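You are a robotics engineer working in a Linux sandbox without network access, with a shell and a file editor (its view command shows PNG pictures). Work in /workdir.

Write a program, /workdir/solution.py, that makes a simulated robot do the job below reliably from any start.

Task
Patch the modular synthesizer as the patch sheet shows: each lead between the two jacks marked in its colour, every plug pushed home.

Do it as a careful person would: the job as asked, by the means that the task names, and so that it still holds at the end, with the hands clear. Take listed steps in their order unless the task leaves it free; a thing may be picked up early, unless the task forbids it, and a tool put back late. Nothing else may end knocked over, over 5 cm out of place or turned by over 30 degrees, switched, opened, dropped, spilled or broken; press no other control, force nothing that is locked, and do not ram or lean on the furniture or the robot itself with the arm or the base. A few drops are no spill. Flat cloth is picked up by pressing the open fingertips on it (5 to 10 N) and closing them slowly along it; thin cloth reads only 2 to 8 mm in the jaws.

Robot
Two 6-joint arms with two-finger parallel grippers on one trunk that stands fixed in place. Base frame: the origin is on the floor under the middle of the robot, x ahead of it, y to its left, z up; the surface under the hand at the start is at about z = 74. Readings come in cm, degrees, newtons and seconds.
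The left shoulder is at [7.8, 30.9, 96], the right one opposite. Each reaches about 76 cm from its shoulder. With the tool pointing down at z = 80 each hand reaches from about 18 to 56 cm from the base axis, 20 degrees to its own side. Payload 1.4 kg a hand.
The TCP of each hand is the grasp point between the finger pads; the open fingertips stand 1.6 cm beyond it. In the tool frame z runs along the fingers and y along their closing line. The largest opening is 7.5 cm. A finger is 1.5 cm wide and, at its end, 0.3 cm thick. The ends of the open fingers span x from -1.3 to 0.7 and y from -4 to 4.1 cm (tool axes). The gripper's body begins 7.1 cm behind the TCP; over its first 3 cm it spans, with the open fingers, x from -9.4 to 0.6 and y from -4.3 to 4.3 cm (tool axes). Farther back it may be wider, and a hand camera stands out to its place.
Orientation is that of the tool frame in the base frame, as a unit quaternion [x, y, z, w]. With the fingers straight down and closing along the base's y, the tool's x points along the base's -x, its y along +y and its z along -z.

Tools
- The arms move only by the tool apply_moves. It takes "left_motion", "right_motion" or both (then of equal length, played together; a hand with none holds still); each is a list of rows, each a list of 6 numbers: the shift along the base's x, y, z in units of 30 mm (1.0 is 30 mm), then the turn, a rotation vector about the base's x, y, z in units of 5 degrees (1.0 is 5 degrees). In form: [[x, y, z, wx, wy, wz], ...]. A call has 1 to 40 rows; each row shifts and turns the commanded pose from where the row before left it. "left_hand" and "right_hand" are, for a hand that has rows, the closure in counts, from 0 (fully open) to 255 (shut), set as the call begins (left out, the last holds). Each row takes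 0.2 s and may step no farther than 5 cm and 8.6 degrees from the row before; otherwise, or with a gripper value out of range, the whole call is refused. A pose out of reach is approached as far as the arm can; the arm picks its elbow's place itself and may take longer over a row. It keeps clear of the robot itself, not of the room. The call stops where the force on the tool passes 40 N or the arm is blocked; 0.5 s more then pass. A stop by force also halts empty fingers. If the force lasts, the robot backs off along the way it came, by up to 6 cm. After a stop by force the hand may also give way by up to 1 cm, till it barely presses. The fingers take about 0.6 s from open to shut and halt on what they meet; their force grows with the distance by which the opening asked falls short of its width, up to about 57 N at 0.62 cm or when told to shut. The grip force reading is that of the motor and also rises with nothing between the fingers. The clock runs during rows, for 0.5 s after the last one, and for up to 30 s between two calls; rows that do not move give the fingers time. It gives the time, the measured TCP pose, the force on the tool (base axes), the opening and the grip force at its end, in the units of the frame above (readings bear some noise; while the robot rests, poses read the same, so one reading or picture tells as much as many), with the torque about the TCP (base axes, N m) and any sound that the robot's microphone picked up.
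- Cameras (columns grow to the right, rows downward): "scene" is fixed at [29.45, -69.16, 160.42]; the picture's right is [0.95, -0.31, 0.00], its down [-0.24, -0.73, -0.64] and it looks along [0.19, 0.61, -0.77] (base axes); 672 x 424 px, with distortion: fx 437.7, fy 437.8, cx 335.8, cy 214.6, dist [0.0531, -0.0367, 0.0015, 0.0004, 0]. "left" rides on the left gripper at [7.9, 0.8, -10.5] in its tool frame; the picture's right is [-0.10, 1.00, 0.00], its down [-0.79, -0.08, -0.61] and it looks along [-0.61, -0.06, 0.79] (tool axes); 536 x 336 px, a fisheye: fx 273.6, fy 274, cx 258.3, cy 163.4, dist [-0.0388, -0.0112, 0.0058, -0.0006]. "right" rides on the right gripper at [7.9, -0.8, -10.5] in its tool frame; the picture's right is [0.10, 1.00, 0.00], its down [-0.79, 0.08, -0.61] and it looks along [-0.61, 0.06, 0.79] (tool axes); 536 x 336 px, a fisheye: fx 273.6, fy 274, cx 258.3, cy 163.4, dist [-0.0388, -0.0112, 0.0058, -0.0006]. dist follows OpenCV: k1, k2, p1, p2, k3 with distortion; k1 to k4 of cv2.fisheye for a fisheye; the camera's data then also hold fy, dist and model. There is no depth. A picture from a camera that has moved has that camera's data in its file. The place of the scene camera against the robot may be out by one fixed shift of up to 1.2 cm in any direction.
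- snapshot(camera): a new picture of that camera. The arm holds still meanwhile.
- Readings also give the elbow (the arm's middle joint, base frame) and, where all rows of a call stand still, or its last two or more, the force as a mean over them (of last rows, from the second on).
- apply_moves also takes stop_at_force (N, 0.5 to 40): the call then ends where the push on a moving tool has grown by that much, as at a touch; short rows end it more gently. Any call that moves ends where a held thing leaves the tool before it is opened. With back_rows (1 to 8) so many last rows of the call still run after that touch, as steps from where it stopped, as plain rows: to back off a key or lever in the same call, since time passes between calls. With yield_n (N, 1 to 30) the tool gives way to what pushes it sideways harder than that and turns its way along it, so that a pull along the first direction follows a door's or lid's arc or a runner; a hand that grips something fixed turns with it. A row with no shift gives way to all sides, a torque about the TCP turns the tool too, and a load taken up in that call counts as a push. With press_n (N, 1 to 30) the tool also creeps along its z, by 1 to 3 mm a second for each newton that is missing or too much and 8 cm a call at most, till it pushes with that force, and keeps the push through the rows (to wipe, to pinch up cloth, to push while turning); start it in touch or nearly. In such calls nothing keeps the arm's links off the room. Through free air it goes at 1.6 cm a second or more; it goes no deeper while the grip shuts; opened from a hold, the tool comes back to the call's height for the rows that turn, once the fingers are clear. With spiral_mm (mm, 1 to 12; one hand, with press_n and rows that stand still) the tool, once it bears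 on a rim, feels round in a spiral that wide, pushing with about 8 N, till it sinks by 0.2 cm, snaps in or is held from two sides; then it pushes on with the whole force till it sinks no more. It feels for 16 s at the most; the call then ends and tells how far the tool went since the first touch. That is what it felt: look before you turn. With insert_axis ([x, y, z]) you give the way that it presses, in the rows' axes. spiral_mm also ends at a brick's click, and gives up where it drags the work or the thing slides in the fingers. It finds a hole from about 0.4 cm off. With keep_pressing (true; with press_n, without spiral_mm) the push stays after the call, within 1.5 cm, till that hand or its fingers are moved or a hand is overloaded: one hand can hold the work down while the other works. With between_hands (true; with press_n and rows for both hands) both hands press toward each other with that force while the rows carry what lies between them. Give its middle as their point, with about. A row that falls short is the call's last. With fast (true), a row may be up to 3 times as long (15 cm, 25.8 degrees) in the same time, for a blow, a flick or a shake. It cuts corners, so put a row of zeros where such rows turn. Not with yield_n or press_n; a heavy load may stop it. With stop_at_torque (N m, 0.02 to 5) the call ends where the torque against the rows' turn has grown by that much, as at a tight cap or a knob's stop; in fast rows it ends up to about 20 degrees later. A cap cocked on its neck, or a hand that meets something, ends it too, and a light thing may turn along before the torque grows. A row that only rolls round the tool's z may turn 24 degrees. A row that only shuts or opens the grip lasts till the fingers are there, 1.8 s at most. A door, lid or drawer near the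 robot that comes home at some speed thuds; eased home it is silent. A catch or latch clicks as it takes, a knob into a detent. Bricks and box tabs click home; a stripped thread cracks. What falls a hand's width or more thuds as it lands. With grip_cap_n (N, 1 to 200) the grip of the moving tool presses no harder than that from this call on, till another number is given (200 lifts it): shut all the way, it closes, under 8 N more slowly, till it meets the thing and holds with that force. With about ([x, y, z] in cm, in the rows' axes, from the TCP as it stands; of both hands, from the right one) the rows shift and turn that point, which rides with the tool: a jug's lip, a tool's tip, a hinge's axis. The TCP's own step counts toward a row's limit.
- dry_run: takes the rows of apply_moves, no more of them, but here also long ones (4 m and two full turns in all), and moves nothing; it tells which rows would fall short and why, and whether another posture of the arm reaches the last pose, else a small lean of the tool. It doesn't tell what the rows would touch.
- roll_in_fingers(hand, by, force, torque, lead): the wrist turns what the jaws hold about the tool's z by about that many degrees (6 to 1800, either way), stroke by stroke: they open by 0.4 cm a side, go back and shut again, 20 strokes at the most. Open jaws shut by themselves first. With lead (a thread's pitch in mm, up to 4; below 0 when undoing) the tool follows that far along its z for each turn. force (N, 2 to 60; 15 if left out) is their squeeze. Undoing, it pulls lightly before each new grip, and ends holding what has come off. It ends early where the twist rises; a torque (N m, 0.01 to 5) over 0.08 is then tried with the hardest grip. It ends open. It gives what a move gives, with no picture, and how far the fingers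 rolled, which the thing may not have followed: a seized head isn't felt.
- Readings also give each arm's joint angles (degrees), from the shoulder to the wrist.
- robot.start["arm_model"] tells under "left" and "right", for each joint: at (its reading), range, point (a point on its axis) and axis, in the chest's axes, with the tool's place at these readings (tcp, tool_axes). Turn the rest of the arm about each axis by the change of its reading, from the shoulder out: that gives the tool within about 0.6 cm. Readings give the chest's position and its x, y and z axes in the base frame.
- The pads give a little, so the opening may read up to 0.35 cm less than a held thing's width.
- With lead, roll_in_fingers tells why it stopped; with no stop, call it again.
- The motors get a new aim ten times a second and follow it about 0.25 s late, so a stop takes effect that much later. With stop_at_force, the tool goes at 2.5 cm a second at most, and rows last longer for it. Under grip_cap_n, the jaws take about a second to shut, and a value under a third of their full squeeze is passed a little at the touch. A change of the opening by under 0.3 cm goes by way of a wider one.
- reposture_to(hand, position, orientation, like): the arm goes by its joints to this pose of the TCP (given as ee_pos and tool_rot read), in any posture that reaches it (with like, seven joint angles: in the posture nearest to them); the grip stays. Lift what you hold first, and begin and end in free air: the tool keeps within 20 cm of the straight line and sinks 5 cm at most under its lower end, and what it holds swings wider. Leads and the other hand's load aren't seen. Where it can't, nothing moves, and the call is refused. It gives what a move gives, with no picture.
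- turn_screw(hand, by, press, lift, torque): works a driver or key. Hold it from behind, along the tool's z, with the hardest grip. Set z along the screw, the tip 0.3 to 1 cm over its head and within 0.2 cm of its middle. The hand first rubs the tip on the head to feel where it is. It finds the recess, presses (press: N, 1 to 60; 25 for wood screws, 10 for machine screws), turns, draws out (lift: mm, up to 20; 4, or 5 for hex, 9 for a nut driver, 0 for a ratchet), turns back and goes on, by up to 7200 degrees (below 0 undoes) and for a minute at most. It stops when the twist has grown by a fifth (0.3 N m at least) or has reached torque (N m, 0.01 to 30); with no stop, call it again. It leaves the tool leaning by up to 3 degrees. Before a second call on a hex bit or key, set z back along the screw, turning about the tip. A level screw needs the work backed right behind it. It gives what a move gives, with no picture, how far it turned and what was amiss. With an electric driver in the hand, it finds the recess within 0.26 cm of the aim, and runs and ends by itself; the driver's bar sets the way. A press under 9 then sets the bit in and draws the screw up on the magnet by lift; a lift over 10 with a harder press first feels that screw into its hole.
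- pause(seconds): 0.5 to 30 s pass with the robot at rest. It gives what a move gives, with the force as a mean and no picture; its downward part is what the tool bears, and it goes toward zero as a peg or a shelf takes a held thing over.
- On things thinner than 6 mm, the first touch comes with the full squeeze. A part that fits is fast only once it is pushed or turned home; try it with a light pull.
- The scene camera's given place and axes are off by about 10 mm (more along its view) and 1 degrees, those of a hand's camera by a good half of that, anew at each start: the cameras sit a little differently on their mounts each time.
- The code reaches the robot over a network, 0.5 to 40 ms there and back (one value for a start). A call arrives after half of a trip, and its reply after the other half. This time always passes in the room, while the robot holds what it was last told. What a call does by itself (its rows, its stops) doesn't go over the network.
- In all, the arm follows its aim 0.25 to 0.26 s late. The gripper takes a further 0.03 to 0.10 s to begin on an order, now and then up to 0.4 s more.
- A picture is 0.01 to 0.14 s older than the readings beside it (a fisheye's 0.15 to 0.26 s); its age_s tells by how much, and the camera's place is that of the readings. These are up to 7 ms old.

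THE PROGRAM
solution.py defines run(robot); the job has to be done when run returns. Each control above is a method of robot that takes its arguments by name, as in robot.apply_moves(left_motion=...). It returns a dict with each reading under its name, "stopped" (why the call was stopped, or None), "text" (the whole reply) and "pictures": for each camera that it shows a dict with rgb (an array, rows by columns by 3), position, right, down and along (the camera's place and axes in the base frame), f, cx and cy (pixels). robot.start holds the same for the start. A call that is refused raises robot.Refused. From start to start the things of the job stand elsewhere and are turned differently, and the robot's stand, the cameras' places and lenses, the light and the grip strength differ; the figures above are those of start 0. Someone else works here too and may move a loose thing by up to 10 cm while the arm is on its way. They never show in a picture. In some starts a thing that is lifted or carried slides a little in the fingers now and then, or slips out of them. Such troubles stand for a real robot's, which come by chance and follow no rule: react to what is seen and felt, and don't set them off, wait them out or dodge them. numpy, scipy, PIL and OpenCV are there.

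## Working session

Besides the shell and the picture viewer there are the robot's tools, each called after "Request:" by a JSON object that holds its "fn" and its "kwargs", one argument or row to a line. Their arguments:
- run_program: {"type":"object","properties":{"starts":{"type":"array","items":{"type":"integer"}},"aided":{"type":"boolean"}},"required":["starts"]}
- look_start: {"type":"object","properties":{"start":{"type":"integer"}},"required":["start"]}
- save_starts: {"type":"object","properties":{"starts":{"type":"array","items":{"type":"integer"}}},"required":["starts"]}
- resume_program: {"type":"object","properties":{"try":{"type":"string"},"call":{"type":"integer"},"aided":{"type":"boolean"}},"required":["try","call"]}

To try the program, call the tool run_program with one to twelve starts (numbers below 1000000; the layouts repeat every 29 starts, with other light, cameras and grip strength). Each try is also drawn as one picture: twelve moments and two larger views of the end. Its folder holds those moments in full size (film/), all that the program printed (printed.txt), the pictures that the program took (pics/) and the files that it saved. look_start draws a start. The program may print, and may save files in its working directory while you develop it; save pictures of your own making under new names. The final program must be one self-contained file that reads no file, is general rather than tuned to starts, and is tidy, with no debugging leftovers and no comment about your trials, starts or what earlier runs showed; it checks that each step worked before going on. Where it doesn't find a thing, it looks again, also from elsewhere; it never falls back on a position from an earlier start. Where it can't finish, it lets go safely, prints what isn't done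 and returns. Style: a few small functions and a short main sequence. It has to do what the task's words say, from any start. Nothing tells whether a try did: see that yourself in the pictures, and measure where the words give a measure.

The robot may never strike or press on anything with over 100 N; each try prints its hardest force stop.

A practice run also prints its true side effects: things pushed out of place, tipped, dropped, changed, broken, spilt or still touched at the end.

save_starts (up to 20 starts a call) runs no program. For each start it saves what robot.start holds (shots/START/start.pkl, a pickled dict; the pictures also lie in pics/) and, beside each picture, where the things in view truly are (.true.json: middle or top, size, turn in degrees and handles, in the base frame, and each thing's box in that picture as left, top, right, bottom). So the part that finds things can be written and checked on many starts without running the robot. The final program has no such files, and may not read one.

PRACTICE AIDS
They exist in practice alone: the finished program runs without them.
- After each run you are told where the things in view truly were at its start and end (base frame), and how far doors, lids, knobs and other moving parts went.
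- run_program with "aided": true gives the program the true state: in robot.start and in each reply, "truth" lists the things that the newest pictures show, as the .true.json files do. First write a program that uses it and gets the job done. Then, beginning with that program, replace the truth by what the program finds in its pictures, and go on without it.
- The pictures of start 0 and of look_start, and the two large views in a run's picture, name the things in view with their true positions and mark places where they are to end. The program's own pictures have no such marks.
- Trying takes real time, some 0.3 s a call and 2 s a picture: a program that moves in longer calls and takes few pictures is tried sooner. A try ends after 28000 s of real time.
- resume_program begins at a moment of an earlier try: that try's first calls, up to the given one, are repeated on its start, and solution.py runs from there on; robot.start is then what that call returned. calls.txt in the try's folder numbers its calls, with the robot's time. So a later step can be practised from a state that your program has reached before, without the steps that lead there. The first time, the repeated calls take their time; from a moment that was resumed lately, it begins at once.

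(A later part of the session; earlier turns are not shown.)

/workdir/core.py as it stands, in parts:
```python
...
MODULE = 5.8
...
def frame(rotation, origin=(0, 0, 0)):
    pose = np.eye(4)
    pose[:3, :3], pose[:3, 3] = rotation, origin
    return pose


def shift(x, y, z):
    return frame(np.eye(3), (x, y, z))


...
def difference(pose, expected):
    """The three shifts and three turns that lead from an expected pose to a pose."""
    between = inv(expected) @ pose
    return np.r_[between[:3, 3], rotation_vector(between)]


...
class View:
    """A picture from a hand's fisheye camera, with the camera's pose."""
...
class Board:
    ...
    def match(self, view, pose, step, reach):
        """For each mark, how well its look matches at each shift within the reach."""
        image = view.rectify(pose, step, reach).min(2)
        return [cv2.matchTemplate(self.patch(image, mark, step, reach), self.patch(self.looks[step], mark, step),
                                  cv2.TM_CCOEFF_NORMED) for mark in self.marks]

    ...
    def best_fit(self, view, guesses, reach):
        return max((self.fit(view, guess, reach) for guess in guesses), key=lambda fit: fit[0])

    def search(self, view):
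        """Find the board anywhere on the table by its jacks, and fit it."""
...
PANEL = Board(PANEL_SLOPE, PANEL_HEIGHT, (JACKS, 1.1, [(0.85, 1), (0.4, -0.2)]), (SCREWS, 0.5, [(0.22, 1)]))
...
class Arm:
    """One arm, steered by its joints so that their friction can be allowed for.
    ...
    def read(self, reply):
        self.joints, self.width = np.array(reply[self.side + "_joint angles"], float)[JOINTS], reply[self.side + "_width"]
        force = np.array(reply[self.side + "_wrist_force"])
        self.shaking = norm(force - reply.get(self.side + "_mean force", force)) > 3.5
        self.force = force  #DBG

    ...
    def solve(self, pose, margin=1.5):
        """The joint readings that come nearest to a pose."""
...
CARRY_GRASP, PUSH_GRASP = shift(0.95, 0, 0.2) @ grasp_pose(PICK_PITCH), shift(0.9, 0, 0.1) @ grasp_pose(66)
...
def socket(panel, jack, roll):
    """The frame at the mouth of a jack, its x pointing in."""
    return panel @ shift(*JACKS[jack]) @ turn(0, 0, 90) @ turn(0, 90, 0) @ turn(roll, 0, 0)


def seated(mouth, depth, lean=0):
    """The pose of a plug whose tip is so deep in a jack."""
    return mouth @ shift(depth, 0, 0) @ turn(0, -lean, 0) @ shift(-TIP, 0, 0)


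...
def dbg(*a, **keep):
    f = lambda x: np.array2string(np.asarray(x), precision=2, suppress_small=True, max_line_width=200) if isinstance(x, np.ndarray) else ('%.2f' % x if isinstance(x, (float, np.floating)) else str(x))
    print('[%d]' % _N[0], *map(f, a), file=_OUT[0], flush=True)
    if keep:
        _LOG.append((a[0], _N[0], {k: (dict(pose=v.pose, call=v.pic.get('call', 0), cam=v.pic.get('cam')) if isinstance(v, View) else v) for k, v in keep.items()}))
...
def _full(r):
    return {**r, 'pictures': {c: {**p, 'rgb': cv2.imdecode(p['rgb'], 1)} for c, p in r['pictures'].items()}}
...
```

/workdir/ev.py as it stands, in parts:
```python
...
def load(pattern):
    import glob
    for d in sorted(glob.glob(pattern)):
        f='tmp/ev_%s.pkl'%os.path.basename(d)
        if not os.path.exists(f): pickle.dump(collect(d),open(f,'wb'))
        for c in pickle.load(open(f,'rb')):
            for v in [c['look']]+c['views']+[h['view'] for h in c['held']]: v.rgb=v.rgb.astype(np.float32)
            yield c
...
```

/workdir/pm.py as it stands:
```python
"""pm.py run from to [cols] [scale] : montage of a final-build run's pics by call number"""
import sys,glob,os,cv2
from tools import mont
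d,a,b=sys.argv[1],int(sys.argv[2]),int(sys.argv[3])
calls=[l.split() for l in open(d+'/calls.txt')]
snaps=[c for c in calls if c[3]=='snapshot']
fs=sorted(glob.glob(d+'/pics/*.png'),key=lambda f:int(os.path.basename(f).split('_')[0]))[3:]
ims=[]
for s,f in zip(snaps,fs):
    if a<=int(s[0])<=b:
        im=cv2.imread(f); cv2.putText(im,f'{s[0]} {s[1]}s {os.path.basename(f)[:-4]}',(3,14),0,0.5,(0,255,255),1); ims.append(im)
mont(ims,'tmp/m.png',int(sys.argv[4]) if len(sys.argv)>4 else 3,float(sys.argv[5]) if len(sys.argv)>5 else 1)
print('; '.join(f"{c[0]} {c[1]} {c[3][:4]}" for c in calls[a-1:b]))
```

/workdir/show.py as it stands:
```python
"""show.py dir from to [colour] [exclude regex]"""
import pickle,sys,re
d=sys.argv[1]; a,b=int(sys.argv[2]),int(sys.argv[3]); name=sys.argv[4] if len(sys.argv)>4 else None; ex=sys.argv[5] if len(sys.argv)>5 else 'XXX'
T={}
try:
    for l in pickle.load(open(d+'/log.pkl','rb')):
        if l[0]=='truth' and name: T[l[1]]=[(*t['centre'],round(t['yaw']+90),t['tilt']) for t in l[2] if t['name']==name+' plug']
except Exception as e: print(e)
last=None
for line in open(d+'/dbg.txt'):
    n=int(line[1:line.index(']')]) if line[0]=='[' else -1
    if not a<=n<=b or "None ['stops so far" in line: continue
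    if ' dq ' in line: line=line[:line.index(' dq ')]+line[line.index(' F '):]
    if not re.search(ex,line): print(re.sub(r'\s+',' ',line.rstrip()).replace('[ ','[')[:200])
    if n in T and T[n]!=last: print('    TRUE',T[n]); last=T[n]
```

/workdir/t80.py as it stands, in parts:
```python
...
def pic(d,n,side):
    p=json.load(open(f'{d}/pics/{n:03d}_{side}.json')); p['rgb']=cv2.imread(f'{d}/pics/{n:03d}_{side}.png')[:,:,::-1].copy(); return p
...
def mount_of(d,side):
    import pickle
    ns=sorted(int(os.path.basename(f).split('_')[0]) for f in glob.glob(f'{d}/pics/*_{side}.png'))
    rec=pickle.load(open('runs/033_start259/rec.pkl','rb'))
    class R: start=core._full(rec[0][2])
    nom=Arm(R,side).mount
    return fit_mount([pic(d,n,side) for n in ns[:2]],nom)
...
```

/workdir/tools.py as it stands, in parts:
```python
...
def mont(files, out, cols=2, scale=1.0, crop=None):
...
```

```bash
cd /workdir && grep -h -A14 "twist" runs/033_start*/dbg.txt | grep -E "twist|twisted|TROUBLE" | cut -c1-200 | head -80; for d in runs/03[0-3]_start*; do echo $d $(grep -c " twist " $d/dbg.txt); done | grep -v " 0$"
```

```text
[75] twist left [np.float64(10.0), np.float64(-0.0), np.float64(-10.0), np.float64(-20.0), np.float64(-30.0), np.float64(-40.0), np.float64(-50.0)] 178.07
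[78]   twisted 1.32 [ 0.13 -0.01  0.04 -0.11  0.42  0.5 ] [ 5.3 -3.9 -2.6]
[84]   twisted 1.26 [-0.01  0.01 -0.06  0.16 -0.19  0.42] [ 1.9 -4.3 -2. ]
[90]   twisted 1.30 [ 0.04 -0.04 -0.04 -0.06  0.07  0.64] [ 4.3 -3.  -0.7]
[157] twist left [np.float64(-10.0), np.float64(0.0), np.float64(10.0), np.float64(20.0), np.float64(30.0), np.float64(40.0), np.float64(50.0)] 187.93
[160]   twisted 1.29 [ 0.01  0.06 -0.17  0.22  0.07 -0.28] [-3.4  6.   1.1]
[166]   twisted 1.31 [ 0.2   0.   -0.05  0.13  0.7  -0.28] [-2.8  6.5  0.6]
[172]   twisted 1.30 [ 0.17  0.01 -0.04  0.27  0.49 -0.7 ] [-2.7  6.6 -0.6]
[238] twist left [np.float64(-10.0), np.float64(0.0), np.float64(10.0), np.float64(20.0), np.float64(30.0), np.float64(40.0), np.float64(50.0)] 58.48
[241]   twisted 1.26 [ 0.13 -0.    0.09 -0.08  0.08 -0.5 ] [ 6.6 -2.8 -0.7]
[312] twist left [np.float64(-10.0), np.float64(0.0), np.float64(10.0), np.float64(20.0), np.float64(30.0), np.float64(40.0), np.float64(50.0)] 119.33
[315]   twisted 1.29 [-0.09 -0.05 -0.14  0.12 -0.12 -0.37] [-3.5  7.8 -0.9]
[321]   twisted 1.27 [ 0.14 -0.03 -0.11  0.55  0.41 -0.28] [-2.7  6.9 -0.4]
[385] twist left [np.float64(20.0), np.float64(10.0), np.float64(-0.0), np.float64(-10.0), np.float64(-20.0)] 97.16
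[388]   twisted 1.29 [0.03 0.   0.09 0.17 0.32 0.27] [ 6.6 -0.2 -1. ]
[394]   twisted 1.31 [ 0.06  0.01  0.03  0.09 -0.01  0.41] [ 6.5 -1.4 -0.7]
[400]   twisted 1.30 [-0.08  0.01 -0.01 -0.04  0.05  0.47] [ 5.2 -1.9 -0.6]
[461] twist left [np.float64(20.0), np.float64(10.0), np.float64(-0.0), np.float64(-10.0), np.float64(-20.0)] 111.40
[464]   twisted 1.29 [-0.03 -0.07  0.01  0.11 -0.19  0.3 ] [ 6.3 -2.9 -0.1]
[470]   twisted 1.27 [ 0.03 -0.07 -0.06  0.19 -0.12  0.2 ] [ 4.7 -4.   0.7]
[476]   twisted 1.27 [ 0.09 -0.05 -0.02 -0.12 -0.01  0.53] [ 5.4 -3.2  0.6]
[71] twist left [np.float64(10.0), np.float64(-0.0), np.float64(-10.0), np.float64(-20.0), np.float64(-30.0), np.float64(-40.0), np.float64(-50.0)] 149.28
[74]   twisted 1.28 [ 0.07 -0.05  0.01  0.17  0.06  0.3 ] [ 5.5 -0.6 -2.5]
[80]   twisted 1.31 [ 0.01 -0.09 -0.12  0.24 -0.05  0.44] [ 5.3  1.2 -0.9]
[86]   twisted 1.32 [-0.05 -0.05  0.01  0.1  -0.02  0.31] [ 5.6 -1.9 -0.7]
[147] twist left [np.float64(-10.0), np.float64(0.0), np.float64(10.0), np.float64(20.0), np.float64(30.0), np.float64(40.0), np.float64(50.0)] 138.34
[150]   twisted 1.30 [ 0.01  0.04 -0.05 -0.27 -0.1  -0.39] [0.  1.4 4.5]
[156]   twisted 1.28 [ 0.13  0.03  0.05  0.03  0.07 -0.23] [1.  1.  3.3]
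[162]   twisted 1.31 [ 0.04 -0.03  0.08  0.01  0.1  -0.08] [-5.3  3.9  0.4]
[286] twist left [np.float64(20.0), np.float64(10.0), np.float64(-0.0), np.float64(-10.0), np.float64(-20.0)] 86.60
[289]   twisted 1.30 [ 0.12 -0.09  0.06 -0.19  0.16  0.41] [-0.7 -0.4  3.3]
[295]   twisted 1.34 [ 0.21 -0.04  0.09  0.02  0.65  0.43] [ 0.5 -1.1  1.9]
[363] twist left [np.float64(-10.0), np.float64(0.0), np.float64(10.0), np.float64(20.0), np.float64(30.0), np.float64(40.0), np.float64(50.0)] 61.98
[366]   twisted 1.29 [-0.04  0.02 -0.08  0.19  0.   -0.28] [-2.8  3.8  0.2]
[399] relay left margin 0.30 along 0 yaw 0 roll 0 pitch 0 twist 0 [37.06 52.37 75.6 ] 5.41
[447] twist left [np.float64(20.0), np.float64(10.0), np.float64(-0.0), np.float64(-10.0), np.float64(-20.0)] 77.44
[450]   twisted 1.29 [ 0.05 -0.09 -0.07  0.04  0.1   0.13] [ 6.4 -1.3  1. ]
[456]   twisted 1.32 [-0.05 -0.08 -0.04  0.07 -0.    0.04] [ 5.9 -0.7 -0.2]
[85] twist left [np.float64(10.0), np.float64(-0.0), np.float64(-10.0), np.float64(-20.0), np.float64(-30.0), np.float64(-40.0), np.float64(-50.0)] 154.94
[88]   twisted 1.29 [ 0.09 -0.01  0.04  0.1  -0.28  0.59] [ 5.3 -1.3 -1.9]
[94]   twisted 1.31 [ 0.02 -0.08 -0.08 -0.09  0.11  0.52] [ 4.6  0.1 -0.1]
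[100]   twisted 1.28 [ 0.06  0.01  0.07 -0.02 -0.05  0.61] [ 5.7 -2.1 -1.7]
[163] twist left [np.float64(-10.0), np.float64(0.0), np.float64(10.0), np.float64(20.0), np.float64(30.0), np.float64(40.0), np.float64(50.0)] 160.51
[166]   twisted 1.26 [-0.25 -0.02 -0.15  0.45 -0.63 -0.72] [ 0.7 -0.1  3.1]
[172]   twisted 1.29 [ 0.02 -0.04 -0.08  0.43 -0.21 -0.74] [0.6 0.2 3. ]
[178]   twisted 1.32 [ 0.03 -0.06 -0.05  0.56  0.27 -0.6 ] [-2.6  3.3  1.4]
[214] relay left margin 0.30 along 0 yaw 0 roll 0 pitch 0 twist 0 [34.04 -3.03 75.6 ] -37.05
[309] twist left [np.float64(20.0), np.float64(10.0), np.float64(-0.0), np.float64(-10.0), np.float64(-20.0)] 77.69
[312]   twisted 1.33 [ 0.02  0.1   0.02  0.2  -0.05  0.31] [-5.7 -3.1 -0.2]
[318]   twisted 1.29 [0.07 0.07 0.02 0.13 0.07 0.29] [-6.  -3.7  0.7]
[385] twist left [np.float64(-10.0), np.float64(0.0), np.float64(10.0), np.float64(20.0), np.float64(30.0), np.float64(40.0), np.float64(50.0)] 90.22
[388]   twisted 1.30 [-0.07 -0.05 -0.15  0.14 -0.31 -0.65] [ 0.9 -0.1  4.5]
[394]   twisted 1.31 [ 0.09 -0.06  0.13  0.48  0.04 -0.48] [-5.8  4.6 -0.2]
[426] relay left margin 0.30 along 0 yaw 0 roll 0 pitch 0 twist 0 [36.44 53.04 75.6 ] -2.75
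[473] twist left [np.float64(20.0), np.float64(10.0), np.float64(-0.0), np.float64(-10.0), np.float64(-20.0)] 87.11
[476]   twisted 1.29 [ 0.01 -0.07  0.01  0.19  0.05  0.54] [ 4.7 -2.   0.3]
[482]   twisted 1.27 [ 0.18 -0.06  0.14  0.03  0.03  0.54] [ 7.  -0.9 -1.3]
[129] twist left [np.float64(-10.0), np.float64(0.0), np.float64(10.0), np.float64(20.0), np.float64(30.0), np.float64(40.0), np.float64(50.0)] 100.50
[132]   twisted 1.31 [-0.13 -0.1  -0.16  0.21 -0.51 -0.35] [ 0.5 -0.5  4.3]
[138]   twisted 1.29 [ 0.05 -0.08  0.08  0.26  0.35 -0.36] [-5.3  4.9  0.5]
[159] relay right margin 0.30 along 0 yaw 0 roll 0 pitch 20 twist 0 [ 47.48 -18.22  75.6 ] -17.96
[379] relay left margin 0.30 along 0 yaw 0 roll 0 pitch -15 twist 0 [44.87 36.86 75.6 ] 40.13
[372] relay left margin 0.30 along 0 yaw 0 roll 0 pitch 0 twist -35 [35.78 48.78 75.6 ] 35.38
[389] relay left margin 0.30 along 0 yaw 0 roll -20 pitch -15 twist 0 [35.78 48.78 75.6 ] 35.52
runs/030_start15 1
runs/030_start19 1
runs/030_start23 3
runs/030_start24 1
runs/030_start26 2
runs/030_start28 2
runs/030_start41 2
runs/031_start24 1
runs/032_start202 2
runs/032_start205 9
runs/032_start210 11
runs/032_start228 6
runs/032_start229 2
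runs/032_start24 2
runs/032_start94 3
runs/033_start234 6
runs/033_start235 6
runs/033_start238 7
runs/033_start240 1
runs/033_start257 2
runs/033_start259 2
```

```bash
cd /workdir && grep -A8 "twist right" runs/0[23]*/dbg.txt | grep -E "twist" | sed 's/np.float64//g' | cut -c1-190 | head -30; grep -c "twist left" runs/0[23]*/dbg.txt | grep -v ":0" | tr '\n' ' '; cat x11.py | head -40; python3 pm.py runs/034_start308 128 190 4 0.75
```

```text
runs/030_start15/dbg.txt:[129] twist right [(-10.0), (0.0), (10.0), (20.0), (30.0), (40.0), (50.0)] 98.79
runs/030_start15/dbg.txt-[132]   twisted 1.29 [-0.01  0.13 -0.2  -0.09 -0.28 -0.58] [5.5 4.7 0.9]
runs/030_start15/dbg.txt-[138]   twisted 1.29 [-0.1   0.08 -0.22  0.02 -0.22 -0.3 ] [5.7 5.2 0.5]
runs/030_start19/dbg.txt:[125] twist right [(-10.0), (0.0), (10.0), (20.0), (30.0), (40.0), (50.0)] 96.89
runs/030_start19/dbg.txt-[128]   twisted 1.29 [ 0.06  0.08 -0.09 -0.11 -0.14 -0.57] [ 6.3  4.9 -1.3]
runs/030_start19/dbg.txt-[134]   twisted 1.28 [-0.02  0.16 -0.21  0.07 -0.09 -0.38] [6.  5.7 0.9]
runs/023_start31/dbg.txt:6 runs/023_start35/dbg.txt:5 runs/023_start42/dbg.txt:2 runs/024_start31/dbg.txt:6 runs/024_start71/dbg.txt:2 runs/026_start100/dbg.txt:2 runs/026_start60/dbg.txt:5 runs/026_start64/dbg.txt:5 runs/029_start18/dbg.txt:2 runs/029_start22/dbg.txt:2 runs/029_start8/dbg.txt:1 runs/029_start89/dbg.txt:6 runs/029_start93/dbg.txt:5 runs/030_start23/dbg.txt:2 runs/030_start24/dbg.txt:1 runs/030_start28/dbg.txt:2 runs/031_start24/dbg.txt:1 runs/032_start202/dbg.txt:2 runs/032_start205/dbg.txt:6 runs/032_start24/dbg.txt:2 runs/033_start234/dbg.txt:6 runs/033_start235/dbg.txt:5 runs/033_start238/dbg.txt:5 runs/033_start240/dbg.txt:1 
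_fp = fit_plug
def fit_plug(view, colour, guesses, doubt, reach, arm=None, pale=False):
    if _N[0] == 119:
        r = _B[0].left.robot; arm = _B[0].left
        r.snapshot(camera="scene"); r.snapshot(camera="right")
        r.pause(seconds=2); v = View(arm.snapshot(), arm.pose @ arm.mount); dbg("again", v=v)
        for dz in (2, 2, 3, 3):
            arm.move(shift(0, 0, dz) @ arm.pose, touch=1.5); v = View(arm.snapshot(), arm.pose @ arm.mount); dbg("up", v=v)
            r.snapshot(camera="scene")
        raise SystemExit
    return _fp(view, colour, guesses, doubt, reach, arm, pale)
_B = []; _bi = Bench.__init__
def _binit(self, r): _bi(self, r); _B.append(self)
Bench.__init__ = _binit
_run0 = run
def run(robot):
    try: _run0(robot)
    except SystemExit: pass
128 255.7 appl; 129 255.7 snap; 130 258.4 appl; 131 259.6 appl; 132 260.7 appl; 133 261.8 appl; 134 263.9 appl; 135 263.9 snap; 136 268.2 appl; 137 268.2 snap; 138 271.1 appl; 139 272.6 appl; 140 275.4 appl; 141 276.9 appl; 142 278.8 appl; 143 280.2 appl; 144 281.5 appl; 145 283.1 appl; 146 284.6 appl; 147 287.3 appl; 148 290.6 appl; 149 290.6 snap; 150 292.8 appl; 151 294.3 appl; 152 298.5 appl; 153 300.6 appl; 154 302.6 appl; 155 308.7 appl; 156 316.5 appl; 157 318.0 appl; 158 322.2 appl; 159 323.7 appl; 160 325.2 appl; 161 328.0 appl; 162 328.7 repo; 163 333.3 appl; 164 336.6 appl; 165 336.7 snap; 166 339.6 appl; 167 339.6 snap; 168 343.4 appl; 169 343.4 snap; 170 345.4 appl; 171 347.0 appl; 172 351.1 appl; 173 352.7 appl; 174 354.0 appl; 175 355.5 appl; 176 361.9 appl; 177 363.4 appl; 178 367.6 appl; 179 369.2 appl; 180 370.5 appl; 181 372.9 appl; 182 375.6 appl; 183 379.9 appl; 184 383.2 appl; 185 383.3 snap; 186 387.4 appl; 187 395.2 appl; 188 395.2 snap; 189 397.5 appl; 190 397.5 snap
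```

View /workdir/tmp/m.png

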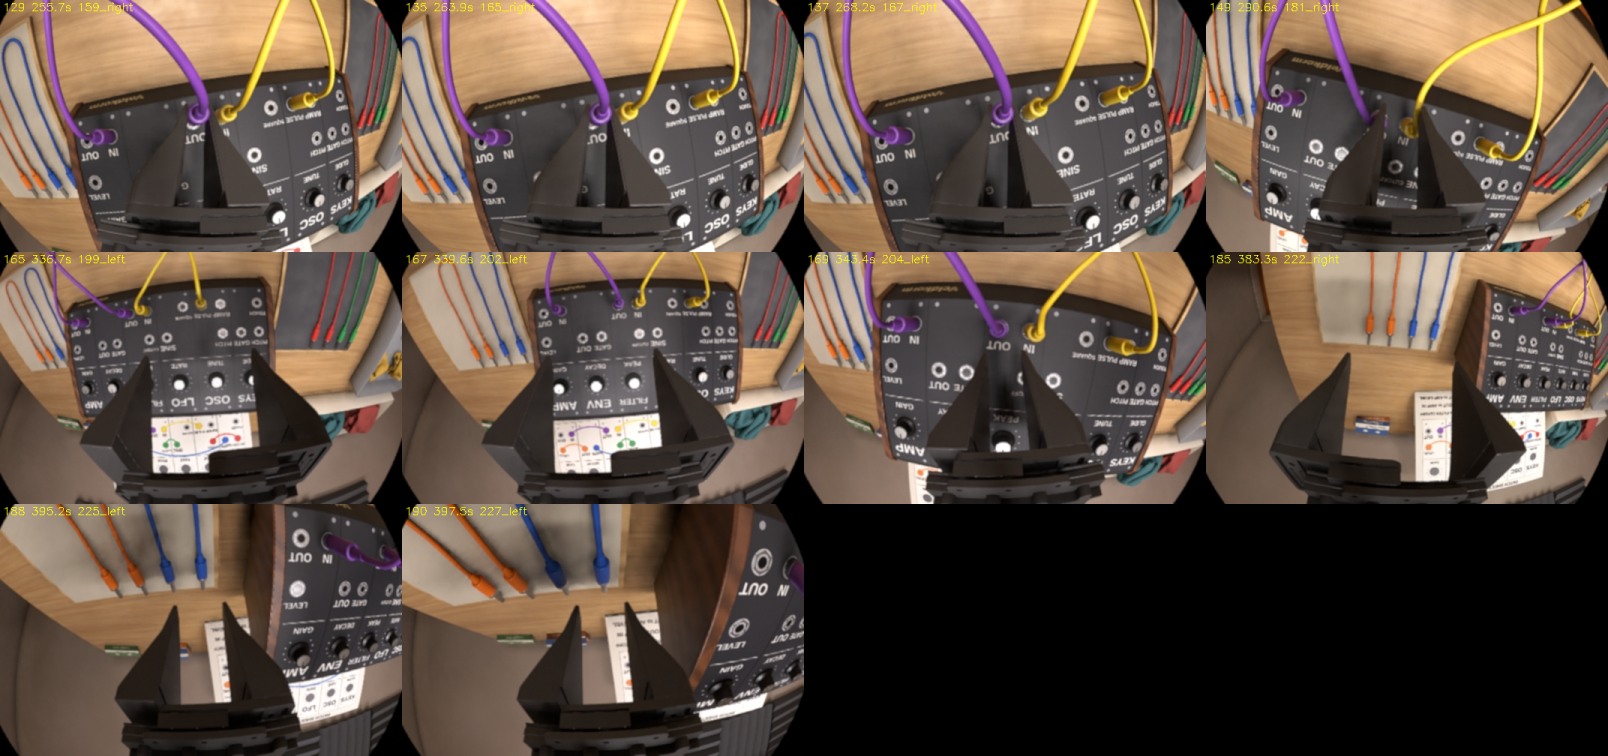

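```bash
cd /workdir && cat > t91.py <<'E'
import glob,re,sys,numpy as np
from core import *
rows=[]
for d in sorted(sum((glob.glob(g) for g in sys.argv[1:]),[])):
    try: L=open(d+'/dbg.txt').read().split('\n')
    except: continue
    import pickle
    log=pickle.load(open(d+'/log.pkl','rb'))
    st={n:k['step'] for t,n,k in log if t=='  move' and isinstance(k,dict) and 'step' in k}
    for i,l in enumerate(L):
        m=re.match(r'\[(\d+)\]   move (\w+) (\d+) \[(.*?)\] err \[(.*?)\] \[(.*?)\]',l)
        if m:
            n=int(m[1]); e=np.array(m[5].split(),float); r=np.array(m[6].split(),float)
            nxt=next((x for x in L[i+1:i+6] if not re.match(r'\[\d+\]   (marks|errors)',x) and not 'spot' in x),'')
            rows.append((d[5:],n,m[2],st[n][5] if n in st else 0,st[n][1] if n in st else 0,norm(e),norm(r),e,m[4],nxt[:40]))
free=[r for r in rows if not r[3]]
e=np.array([r[5] for r in free]); print(len(e),np.percentile(e,[50,90,99,99.5,99.9]))
for r in sorted(free,key=lambda r:-r[5])[:40]: print(r[0],r[1],r[2],'pace',r[4],'%.2f %.1f'%(r[5],r[6]),r[7],r[8],r[9])
E
python3 t91.py 'runs/03[023]_start*'
```

```text
4810 [0.25079872 0.4789572  0.86136552 1.30459527 2.31888095]
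032_start210 427 left pace 2.5 13.48 2.2 [  3.75   0.55 -12.94] 52.96 36.47 88.5  [428]   move left 8 [43.86 52.61 98.96] 
032_start210 836 left pace 2 11.53 21.8 [-0.19  9.44  6.62] 46.86  2.63 87.86 [837] plug 0.97 [49.06 -5.22 75.53] [ 0.
032_start210 834 left pace 3.5 10.89 19.6 [ 2.08 10.22  3.13] 45.79  1.62 88.73 [835] plug 0.97 [48.77 -5.42 75.74] [ 0.
033_start258 163 left pace 3.5 2.48 3.5 [-1.06  0.46 -2.2 ]  43.39 -12.71  83.4  [165] plug 0.97 [ 49.56 -16.4   76.21] [
032_start210 85 left pace 2 2.45 4.0 [-1.02  1.08 -1.95]  45.67 -18.97  80.02 [86] plug 0.92 [ 47.88 -21.66  76.09] [-
030_start41 576 left pace 1.5 2.29 4.6 [-2.01 -0.07  1.09] 41.98 16.09 86.86 [577] held 0.31 True 1.23 [0.74 0.15 1.2
032_start229 172 left pace 3.5 2.17 2.6 [-1.17  0.49 -1.76]  43.09 -12.84  83.84 [174] plug 0.95 [ 48.71 -17.27  76.06] [
030_start41 975 right pace 1.5 2.05 1.6 [-0.51  0.27  1.97] 43.9  16.27 86.82 [976] held 0.66 True 1.30 [ 1.23 -0.06  
033_start259 449 left pace 3.5 2.05 3.5 [ 1.22  1.52 -0.63] 41.76 33.93 98.37 [451]   move left 6 [39.34 18.49 97.88] 
030_start24 395 left pace 3.5 2.03 1.8 [-0.28 -0.7   1.88]  36.96 -14.74  87.48 [396] plug 0.97 [ 42.15 -18.11  76.74] [
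030_start26 190 left pace 3.5 1.98 1.9 [-0.3  -0.8   1.79]  38.77 -12.64  87.39 [191] plug 0.97 [ 44.9  -12.55  75.78] [
033_start249 165 left pace 3.5 1.84 1.9 [-0.06 -0.51  1.77] 41.47 -8.95 87.37 [166] plug 0.95 [47.4  -7.89 75.8 ] [-0.
030_start24 693 left pace 3.5 1.83 2.8 [-0.92  0.64 -1.45]  35.65 -16.15  84.15 [694] plug 0.00 [ 40.12 -21.11  75.17] [
030_start24 680 left pace 3.5 1.83 2.3 [-1.16  0.64 -1.26]  35.41 -16.22  84.34 [681] plug 0.00 [ 40.07 -21.37  75.4 ] [
030_start24 558 left pace 3.5 1.79 2.4 [-0.8   0.8  -1.39]  35.8  -16.07  84.21 [559] plug 0.00 [ 39.7  -21.04  74.41] [
030_start21 104 left pace 3.5 1.70 1.6 [-0.32 -0.78  1.48]  33.46 -22.02  87.08 [105] plug 0.93 [ 37.84 -25.9   76.39] [
030_start41 856 right pace 1.5 1.61 3.2 [-1.55 -0.02  0.44] 42.75 15.99 85.62 [857] held 0.87 True 1.28 [ 0.98 -0.    
030_start41 1012 right pace 1.5 1.47 2.3 [0.45 0.15 1.39] 42.54 15.83 89.76 [1013] held 0.81 False 1.30 [ 1.17 -0.05
032_start94 89 left pace 2 1.45 2.0 [-0.76  0.61 -1.08]  45.52 -19.6   80.88 [90] plug 0.90 [ 47.48 -21.83  76.11] [-
030_start41 999 right pace 1.5 1.44 1.7 [ 0.05 -0.41 -1.38] 41.72 15.44 86.84 [1000] held 0.95 True 1.30 [ 1.34 -0.03 
032_start223 235 left pace 3.5 1.42 0.9 [-0.27 -0.64  1.24]  42.62 -12.64  86.84 [236] plug 0.97 [ 47.26 -16.25  76.26] [
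033_start234 325 left pace 2.5 1.38 3.7 [ 0.63 -1.18 -0.32] 26.95 -0.03 97.64 [326]   move left 19 [29.82 46.43 99.11]
030_start28 87 left pace 3.5 1.37 1.2 [-1.01  0.2  -0.91]  37.64 -15.72  84.69 [88] plug 0.92 [ 44.68 -16.56  76.3 ] [-
030_start24 545 left pace 3.5 1.35 1.3 [-0.9   0.31 -0.96]  35.73 -16.56  84.64 [546] plug 0.00 [ 40.06 -21.46  75.44] [
030_start15 181 right pace 2.5 1.31 1.7 [-0.   -0.13 -1.3 ] 37.59 16.49 90.79 [182] held 0.74 True 1.27 [-0.12 -0.02  
030_start41 1516 right pace 1.5 1.26 0.8 [ 0.55 -0.14 -1.13] 43.29 15.71 86.62 [1517] held 0.40 True 1.30 [-0.22  0.06 
032_start202 92 left pace 3.5 1.26 1.1 [-0.81 -0.02 -0.96]  37.88 -15.94  84.64 [93] plug 0.97 [ 44.73 -16.68  76.4 ] [-
032_start210 82 left pace 3.5 1.22 2.1 [-0.63  0.35 -0.98]  42.36 -16.92  84.62 [84] plug 0.93 [ 47.87 -21.25  76.47] [-
032_start205 313 left pace 2.5 1.16 2.6 [ 0.43 -1.02 -0.36] 26.93  0.21 97.38 [314]   move left 18 [30.38 46.63 99.09]
030_start24 131 left pace 3.5 1.14 0.6 [-0.83  0.29  0.72]  36.76 -16.76  86.31 [132] plug 0.42 [ 41.66 -21.12  75.62] [
033_start259 451 left pace 3.5 1.13 2.4 [-0.14  0.04 -1.12] 39.34 18.49 97.88 [452] final
030_start27 83 left pace 3.5 1.13 1.4 [-0.74 -0.12 -0.84]  36.67 -16.98  84.76 [84] plug 0.95 [ 43.2  -17.06  75.68] [ 
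030_start41 1480 right pace 1.5 1.08 0.9 [ 0.63 -0.07 -0.87] 42.89 15.91 86.7  [1481] held 0.62 True 1.30 [-1.7  -0.08 
030_start41 911 right pace 1.5 1.06 1.7 [-0.08 -0.47 -0.95] 43.7  14.41 86.54 [912] held 0.87 True 1.28 [ 0.97 -0.02  
030_start41 870 right pace 1.5 1.06 1.6 [-1.05 -0.02  0.16] 43.33 15.26 86.44 [871] held 0.85 True 1.28 [ 0.9  -0.05  
030_start24 144 left pace 3.5 1.02 0.8 [-0.84  0.4   0.42]  36.71 -16.58  86.02 [145] plug 0.45 [ 41.62 -21.17  75.78] [
030_start41 1102 left pace 1.5 1.00 2.0 [-0.96  0.27  0.1 ] 43.4  16.61 86.   [1103] held 0.74 True 1.31 [-0.87  0.04 
033_start234 128 left pace 3.5 0.99 1.0 [-0.73 -0.07 -0.67]  28.8  -20.85  84.92 [129] plug 0.85 [ 33.96 -25.    76.48] [
030_start15 108 right pace 2.5 0.98 0.8 [-0.04  0.03 -0.98] 33.31  0.05 88.59 [109] held 0.95 True 1.28 [ 0.68 -0.01  
030_start15 224 left pace 3.5 0.93 1.5 [ 0.01 -0.04  0.93] 37.07 36.2  99.93 
```

```bash
cd /workdir && cat t80.py | head -30; cat runs/034_start308/pics/181_right.json; ls runs/034_start308/pics | sed -n '150,200p' | tr '\n' ' '
```

```text
"""t80.py run side colour picnums... : in-hand fit on a final-build run's pics"""
import sys,glob,os,json
import core
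from core import *
core.dbg=lambda *a,**k:None
def pic(d,n,side):
    p=json.load(open(f'{d}/pics/{n:03d}_{side}.json')); p['rgb']=cv2.imread(f'{d}/pics/{n:03d}_{side}.png')[:,:,::-1].copy(); return p
def nominal(side):
    s=1 if side=='left' else -1
    R=np.array([[-0.10*s,1,0],[-0.79,-0.08*s,-0.61],[-0.61,-0.06*s,0.79]]).T
    return frame(Rotation.from_matrix(R).as_matrix(),(7.9,0.8*s,-10.5))
def mount_of(d,side):
    import pickle
    ns=sorted(int(os.path.basename(f).split('_')[0]) for f in glob.glob(f'{d}/pics/*_{side}.png'))
    rec=pickle.load(open('runs/033_start259/rec.pkl','rb'))
    class R: start=core._full(rec[0][2])
    nom=Arm(R,side).mount
    return fit_mount([pic(d,n,side) for n in ns[:2]],nom)
class Fake:
    pose=np.eye(4); width=1.27
def draw(view,fit):
    pts=view.project(apply(fit.pose,barrel_outline(view,fit.pose)[0])); im=cv2.resize(view.rgb[90:220,200:330,::-1].astype(np.uint8),None,fx=3.5,fy=3.5,interpolation=cv2.INTER_CUBIC)
    for p in pts: cv2.circle(im,tuple(((p-(200,90)+.5)*3.5).astype(int).tolist()),1,(255,255,255),-1)
    t=view.project(apply(fit.pose,(TIP,0,0))); cv2.circle(im,tuple(((t-(200,90)+.5)*3.5).astype(int).tolist()),3,(0,0,255),-1)
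    return im
if __name__=='__main__':
    d,side,colour=sys.argv[1:4]; m=mount_of(d,side); g=CARRY_GRASP; ims=[]
    for n in map(int,sys.argv[4:]):
        v=View(pic(d,n,side),m); f=fit_held(v,colour,Fake,g); s=inv(f.pose)
        print(n,'share %.2f close %.2f'%(f.share,f.closeness),s[:3,3].round(2),'pitch %.1f'%np.degrees(np.arcsin(s[0,2])))
{"position": [24.08, 8.68, 95.81], "right": [-0.2809, 0.9576, -0.0636], "down": [0.7307, 0.2564, 0.6327], "along": [0.6222, 0.1313, -0.7717], "f": 273.6, "cx": 258.3, "cy": 163.4, "fy": 274.0, "dist": [-0.0388, -0.0112, 0.0058, -0.0006], "model": "fisheye", "age_s": 0.233}390_left.png 403_left.json 403_left.png 405_left.json 405_left.png 407_left.json 407_left.png 412_left.json 412_left.png 414_left.json 414_left.png 418_left.json 418_left.png 430_left.json 430_left.png 432_left.json 432_left.png 434_left.json 434_left.png 440_left.json 440_left.png 442_left.json 442_left.png 444_left.json 444_left.png 448_left.json 448_left.png 460_left.json 460_left.png 462_left.json 462_left.png 
```

```bash
cd /workdir && cat > t92.py <<'E'
from t80 import *
import pickle
d='runs/034_start308'
rec=pickle.load(open('runs/033_start259/rec.pkl','rb'))
class R: start=core._full(rec[0][2])
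np.set_printoptions(precision=2,suppress=True)
for side,ns in (('right',(159,165,167,181)),('left',(204,))):
    m=mount_of(d,side); arm=Arm(R,side); nom=arm.mount
    for n in ns:
        p=pic(d,n,side); cam=frame(Rotation.from_matrix(np.transpose([p[k] for k in ('right','down','along')])).as_matrix(),p['position'])
        tool=cam@inv(nom); v=View(p,tool@m); c,seen,_=PANEL.search(v)
        c,seen,_=PANEL.best_fit(v,[seen@shift(x,0,0) for x in (0,-MODULE,MODULE)],1)
        mouth=socket(seen,5,0)
        print(side,n,'marks',c,'tcp',tool[:3,3],'panel',seen[:3,3],'joints',arm.solve(tool),'plug frame in mouth',difference(tool@inv(PUSH_GRASP),seated(mouth,2)))
print(arm.limits)
E
python3 t92.py
```

```text
right 159 marks 23 tcp [33.21  9.28 86.68] panel [36.31 13.92 80.08] joints [46.52 56.12 50.35 72.42 77.39 58.01] plug frame in mouth [-2.95 -0.11  0.23 14.49 16.53  2.02]
right 165 marks 24 tcp [33.95  9.48 85.89] panel [36.33 13.86 80.04] joints [45.49 59.81 45.81 74.04 75.45 56.74] plug frame in mouth [-1.94  0.12  0.45 14.79 18.22  3.02]
right 167 marks 24 tcp [34.7   9.12 85.04] panel [36.53 13.78 80.06] joints [44.82 60.71 45.74 73.17 76.25 56.39] plug frame in mouth [-0.89 -0.18  0.5  14.88 17.9   2.71]
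right 181 marks 21 tcp [32.12 10.35 85.56] panel [36.51 13.24 79.67] joints [54.74 69.82 25.5  86.5  93.79 43.99] plug frame in mouth [ -2.87   1.32  -1.23 -10.35   5.55   2.44]
left 204 marks 24 tcp [35.22 10.3  86.86] panel [36.77 13.84 80.1 ] joints [ 30.97  16.86 110.6   38.85  93.33  39.95] plug frame in mouth [-1.81  0.62  2.16 -9.91 -0.44  0.57]
[[-148.  173.]
 [ -88.  118.]
 [  24.  175.]
 [ -88.   88.]
 [   2.  178.]
 [-118.  118.]]
```

```bash
cd /workdir && python3 show.py runs/032_start210 420 429 2>&1 | grep -v "errors\|marks\|spot" | cut -c1-260; echo; python3 show.py runs/032_start210 822 842 2>&1 | grep -v "errors\|marks\|spot" | cut -c1-260; echo;  python3 show.py runs/033_start259 445 452 2>&1 | grep -v "errors\|marks\|spot" | cut -c1-260;
```

```text
[420] trim [0.01 -0.05] [-1.29 0.72]
[421] move left 4 [50.84 36.32 88.78] err [-0.57 0.08 1.71] [0.36 0.34 0.3 ] F [-16.3 -0.8 3.1] w 1.29
[422] held 0.77 True 1.29 [-0.01 0.01 0.86] [54.63 -0.99] tip [0.05 0.2 0.79]
[423] stir 2.50 [0.95 -0.19 -0. ]
[424] held 0.79 True 1.29 [0.2 -0.01 0.85] [54.81 -1.01] tip [0.82 -0.08 0.26]
[426] HOME red 8
[427] move left 4 [52.96 36.47 88.5 ] err [3.75 0.55 -12.94] [0.26 -2.18 0.1 ] F [-1.6 -0.7 0.2] w 2.40
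[428] move left 8 [43.86 52.61 98.96] err [-0.01 0.14 -0.04] [-0.08 0.11 0.2 ] F [9.2 5.5 4.4] w 7.46
[429] lookout red left 1
[429] plan [0.19 34.24 75.6 ] 46.66 [(203, 'left', 10, 0, (0, 0))]

[822] move left 7 [48.61 11.63 87.15] err [-0.04 0.18 -0.22] [0.2 0.29 0.25] F [10.5 -2.5 0.7] w 2.37
[822] regrip [0.16 0.23 -0.07 -0.09 0.13 0.41]
[824] push 12 False [1.32 0.17 0.15 -0.49 -0.61 0.3 ] [-14.1 2.2 6.5] 1.31
[825] push 16 False [1.73 0.21 0.21 -0.69 -0.12 0.39] [-16.3 2.3 12.5] 1.31
[826] !! apply_moves None ['heard: snap']
[826] push 20 True [2.72 0.25 0.21 -0.74 -0.23 0.52] [-15.4 1.6 14.6] 1.31
[828] HOME blue 13
[829] move left 9 [45.73 13.51 98.27] err [0.09 0.24 0.06] [0.11 -0.2 0.22] F [0.1 1.1 -3.8] w 2.41
[830] move left 13 [25.03 52.14 100.24] err [0.03 0.14 0.24] [0.29 -0.08 0.19] F [4.6 4.5 1.9] w 2.41
[831] move right 16 [42.21 -13.45 99.4 ] err [0.16 0.25 0.4 ] [0.05 -1.08 0.49] F [-8. -3.9 -4.5] w 7.45
[832] lookout blue right 1
[832] plan [1.1 -23.37 75.6 ] -37.24 [(332, 'left', 9, 0, (0, 30))]
[833] move right 13 [24.86 -51.98 100.21] err [-0.14 0.02 0.21] [-0.34 -0.31 0.35] F [5.5 -4. 2.6] w 7.45
[834] move left 29 [45.79 1.62 88.73] err [2.08 10.22 3.13] [18.96 -1.7 4.63] F [11.7 3.7 10.8] w 4.14
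[835] plug 0.97 [48.77 -5.42 75.74] [0.01 0.9 -0. ] -36.02
[835] flanks 0.00 0.00
[836] move left 12 [46.86 2.63 87.86] err [-0.19 9.44 6.62] [21.38 -0.81 3.98] F [-6. 6.7 22. ] w 4.05
[837] plug 0.97 [49.06 -5.22 75.53] [0.01 -0.28 0. ] -36.54
[837] flanks 0.00 0.00
[838] !! apply_moves stopped in row 14 (left hand): the force on the tool passed its limit at 47 N (the readings are from after the stop); the commanded pose is now the measured one ['stopped in row 1
[838] TROUBLE the left arm stopped short
[840] move left 6 [44.06 3.88 92.9 ] err [0.56 -0.54 -2.1 ] [-2.73 -0.09 0.94] F [0.9 1.2 -4.9] w 4.85
[842] move left 11 [42.22 25.33 98.72] err [0.13 0.02 -0.28] [-0.08 -0.04 0.16] F [1.6 -0.9 -3. ] w 7.51

[447] move left 13 [32.87 47.98 95.42] err [0.05 0.01 0.42] [0.43 -1.02 -0.06] F [-0.1 -0.5 -5. ] w 2.37
[449] move left 11 [41.76 33.93 98.37] err [1.22 1.52 -0.63] [2.6 -2.21 0.76] F [-7.8 4.2 -7.1] w 7.44
[451] move left 6 [39.34 18.49 97.88] err [-0.14 0.04 -1.12] [1.95 1.25 -0.47] F [-2.3 0.1 -2.8] w 7.48
[452] final
[452] final
[452] seen yellow 2 [0.77 0.83]
[452] seen yellow 4 [0.79 0.43]
[452] seen purple 6 [0.75 0.29]
[452] seen purple 5 [0.88 0.75]
[452] seen blue 13 [0.83 0.68]
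[452] seen blue 9 [0.36 0.3 ]
[452] seen red 8 [0.76 0.25]
[452] seen red 10 [0.54 0.78]
[452] seen orange 15 [0.59 0.69]
[452] seen orange 14 [0.36 0.62]
[452] seen green 11 [0.69 0.75]
```

```bash
cd /workdir && grep -E "^\[(834|836|427)\]" runs/032_start210/dbg.txt | cut -c1-330; python3 - <<'E'
import pickle
rec=pickle.load(open('runs/032_start210/rec.pkl','rb'))
for n in (834,836):
    k,kw,r=rec[n]; print(n,k,len(kw['left_motion'])); print(r['text'][:900])
import core,cv2,numpy as np
from tools import mont
ims=[core._full(rec[n][2])['pictures']['left']['rgb'][:,:,::-1].copy() for n in (835,837)]
mont(ims,'tmp/m.png',2,1.2)
E
```

```text
[427]   move left 4 [52.96 36.47 88.5 ] err [  3.75   0.55 -12.94] [ 0.26 -2.18  0.1 ] dq [-0.19  0.58  0.    0.    0.01 -0.23] qerr [-0.13 -0.34  1.6  -1.4  -0.01  0.01] F [-1.6 -0.7  0.2] w 2.40
[834]   move left 29 [45.79  1.62 88.73] err [ 2.08 10.22  3.13] [18.96 -1.7   4.63] dq [  0.01  -7.29  16.6  -20.44   0.02   0.21] qerr [-5.2  -2.2   0.6  13.34 14.02 -1.85] F [11.7  3.7 10.8] w 4.14
[836]   move left 12 [46.86  2.63 87.86] err [-0.19  9.44  6.62] [21.38 -0.81  3.98] dq [  3.54  -5.42  27.22 -48.8  -10.73 -18.65] qerr [-2.64 -6.58 -0.82 19.4  14.93 -4.65] F [-6.   6.7 22. ] w 4.05
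834 apply_moves 31
clock: 1751.9
left_ee_pos: [45.55, 1.73, 88.84]
left_tool_rot: [-0.175, 0.912, 0.207, 0.309]
left_wrist_force: [11.7, 3.7, 10.8]
left_mean force: [10.9, 2.98, 10.69]
left_moment: [0.17, 0.02, 0.28]
left_width: 4.14
left_gripper_force: 0.1
left_joint angles: [45.7, 58.4, 0.0, 42.7, 79.4, 133.7, 67.6]
left_elbow: [23.04, 12.15, 109.62]
right_ee_pos: [24.49, -50.57, 100.15]
right_tool_rot: [0.235, 0.972, -0.009, 0.024]
right_wrist_force: [4.2, -3.7, 2.8]
right_mean force: [4.37, -4.15, 2.68]
right_moment: [-0.09, 0.01, -0.07]
right_width: 7.45
right_gripper_force: 0.0
right_joint angles: [-45.5, 7.5, 0.0, 91.2, 78.3, 89.5, -18.3]
right_elbow: [9.98, -34.02, 122.42]
left joints allow a turn about the tool's z of: [20.0, -40.0]
chest position: [-0.0, 0.02, 95.98]
chest axes: [[1.0, 0.0, 0.0001], [0.0, 1.0, -0.0004], [-0.0001, 0.0004, 1.0]]
stops so far: 3, the hardest at 44 N
836 apply_moves 14
clock: 1755.7
left_ee_pos: [46.43, 2.23, 88.1]
left_tool_rot: [-0.033, 0.907, 0.201, 0.368]
left_wrist_force: [-6.0, 6.7, 22.0]
left_mean force: [-5.16, 7.64, 22.41]
left_moment: [0.04, 0.15, 0.12]
left_width: 4.05
left_gripper_force: 0.1
left_joint angles: [46.6, 46.4, 0.0, 69.1, 50.0, 137.9, 44.3]
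left_elbow: [20.48, 14.63, 114.11]
right_ee_pos: [24.47, -50.55, 100.14]
right_tool_rot: [0.235, 0.972, -0.009, 0.024]
right_wrist_force: [3.9, -4.5, 2.8]
right_mean force: [4.36, -4.0, 2.29]
right_moment: [-0.1, -0.02, -0.01]
right_width: 7.45
right_gripper_force: 0.0
right_joint angles: [-45.5, 7.5, 0.0, 91.3, 78.3, 89.5, -18.3]
right_elbow: [9.98, -34.02, 122.42]
left joints allow a turn about the tool's z of: [170.0, -70.0]
chest position: [-0.04, 0.02, 95.98]
chest axes: [[1.0, 0.0, 0.0006], [0.0, 1.0, -0.0004], [-0.0006, 0.0004, 1.0]]
stops so far: 3, the hardest at 44 N
```

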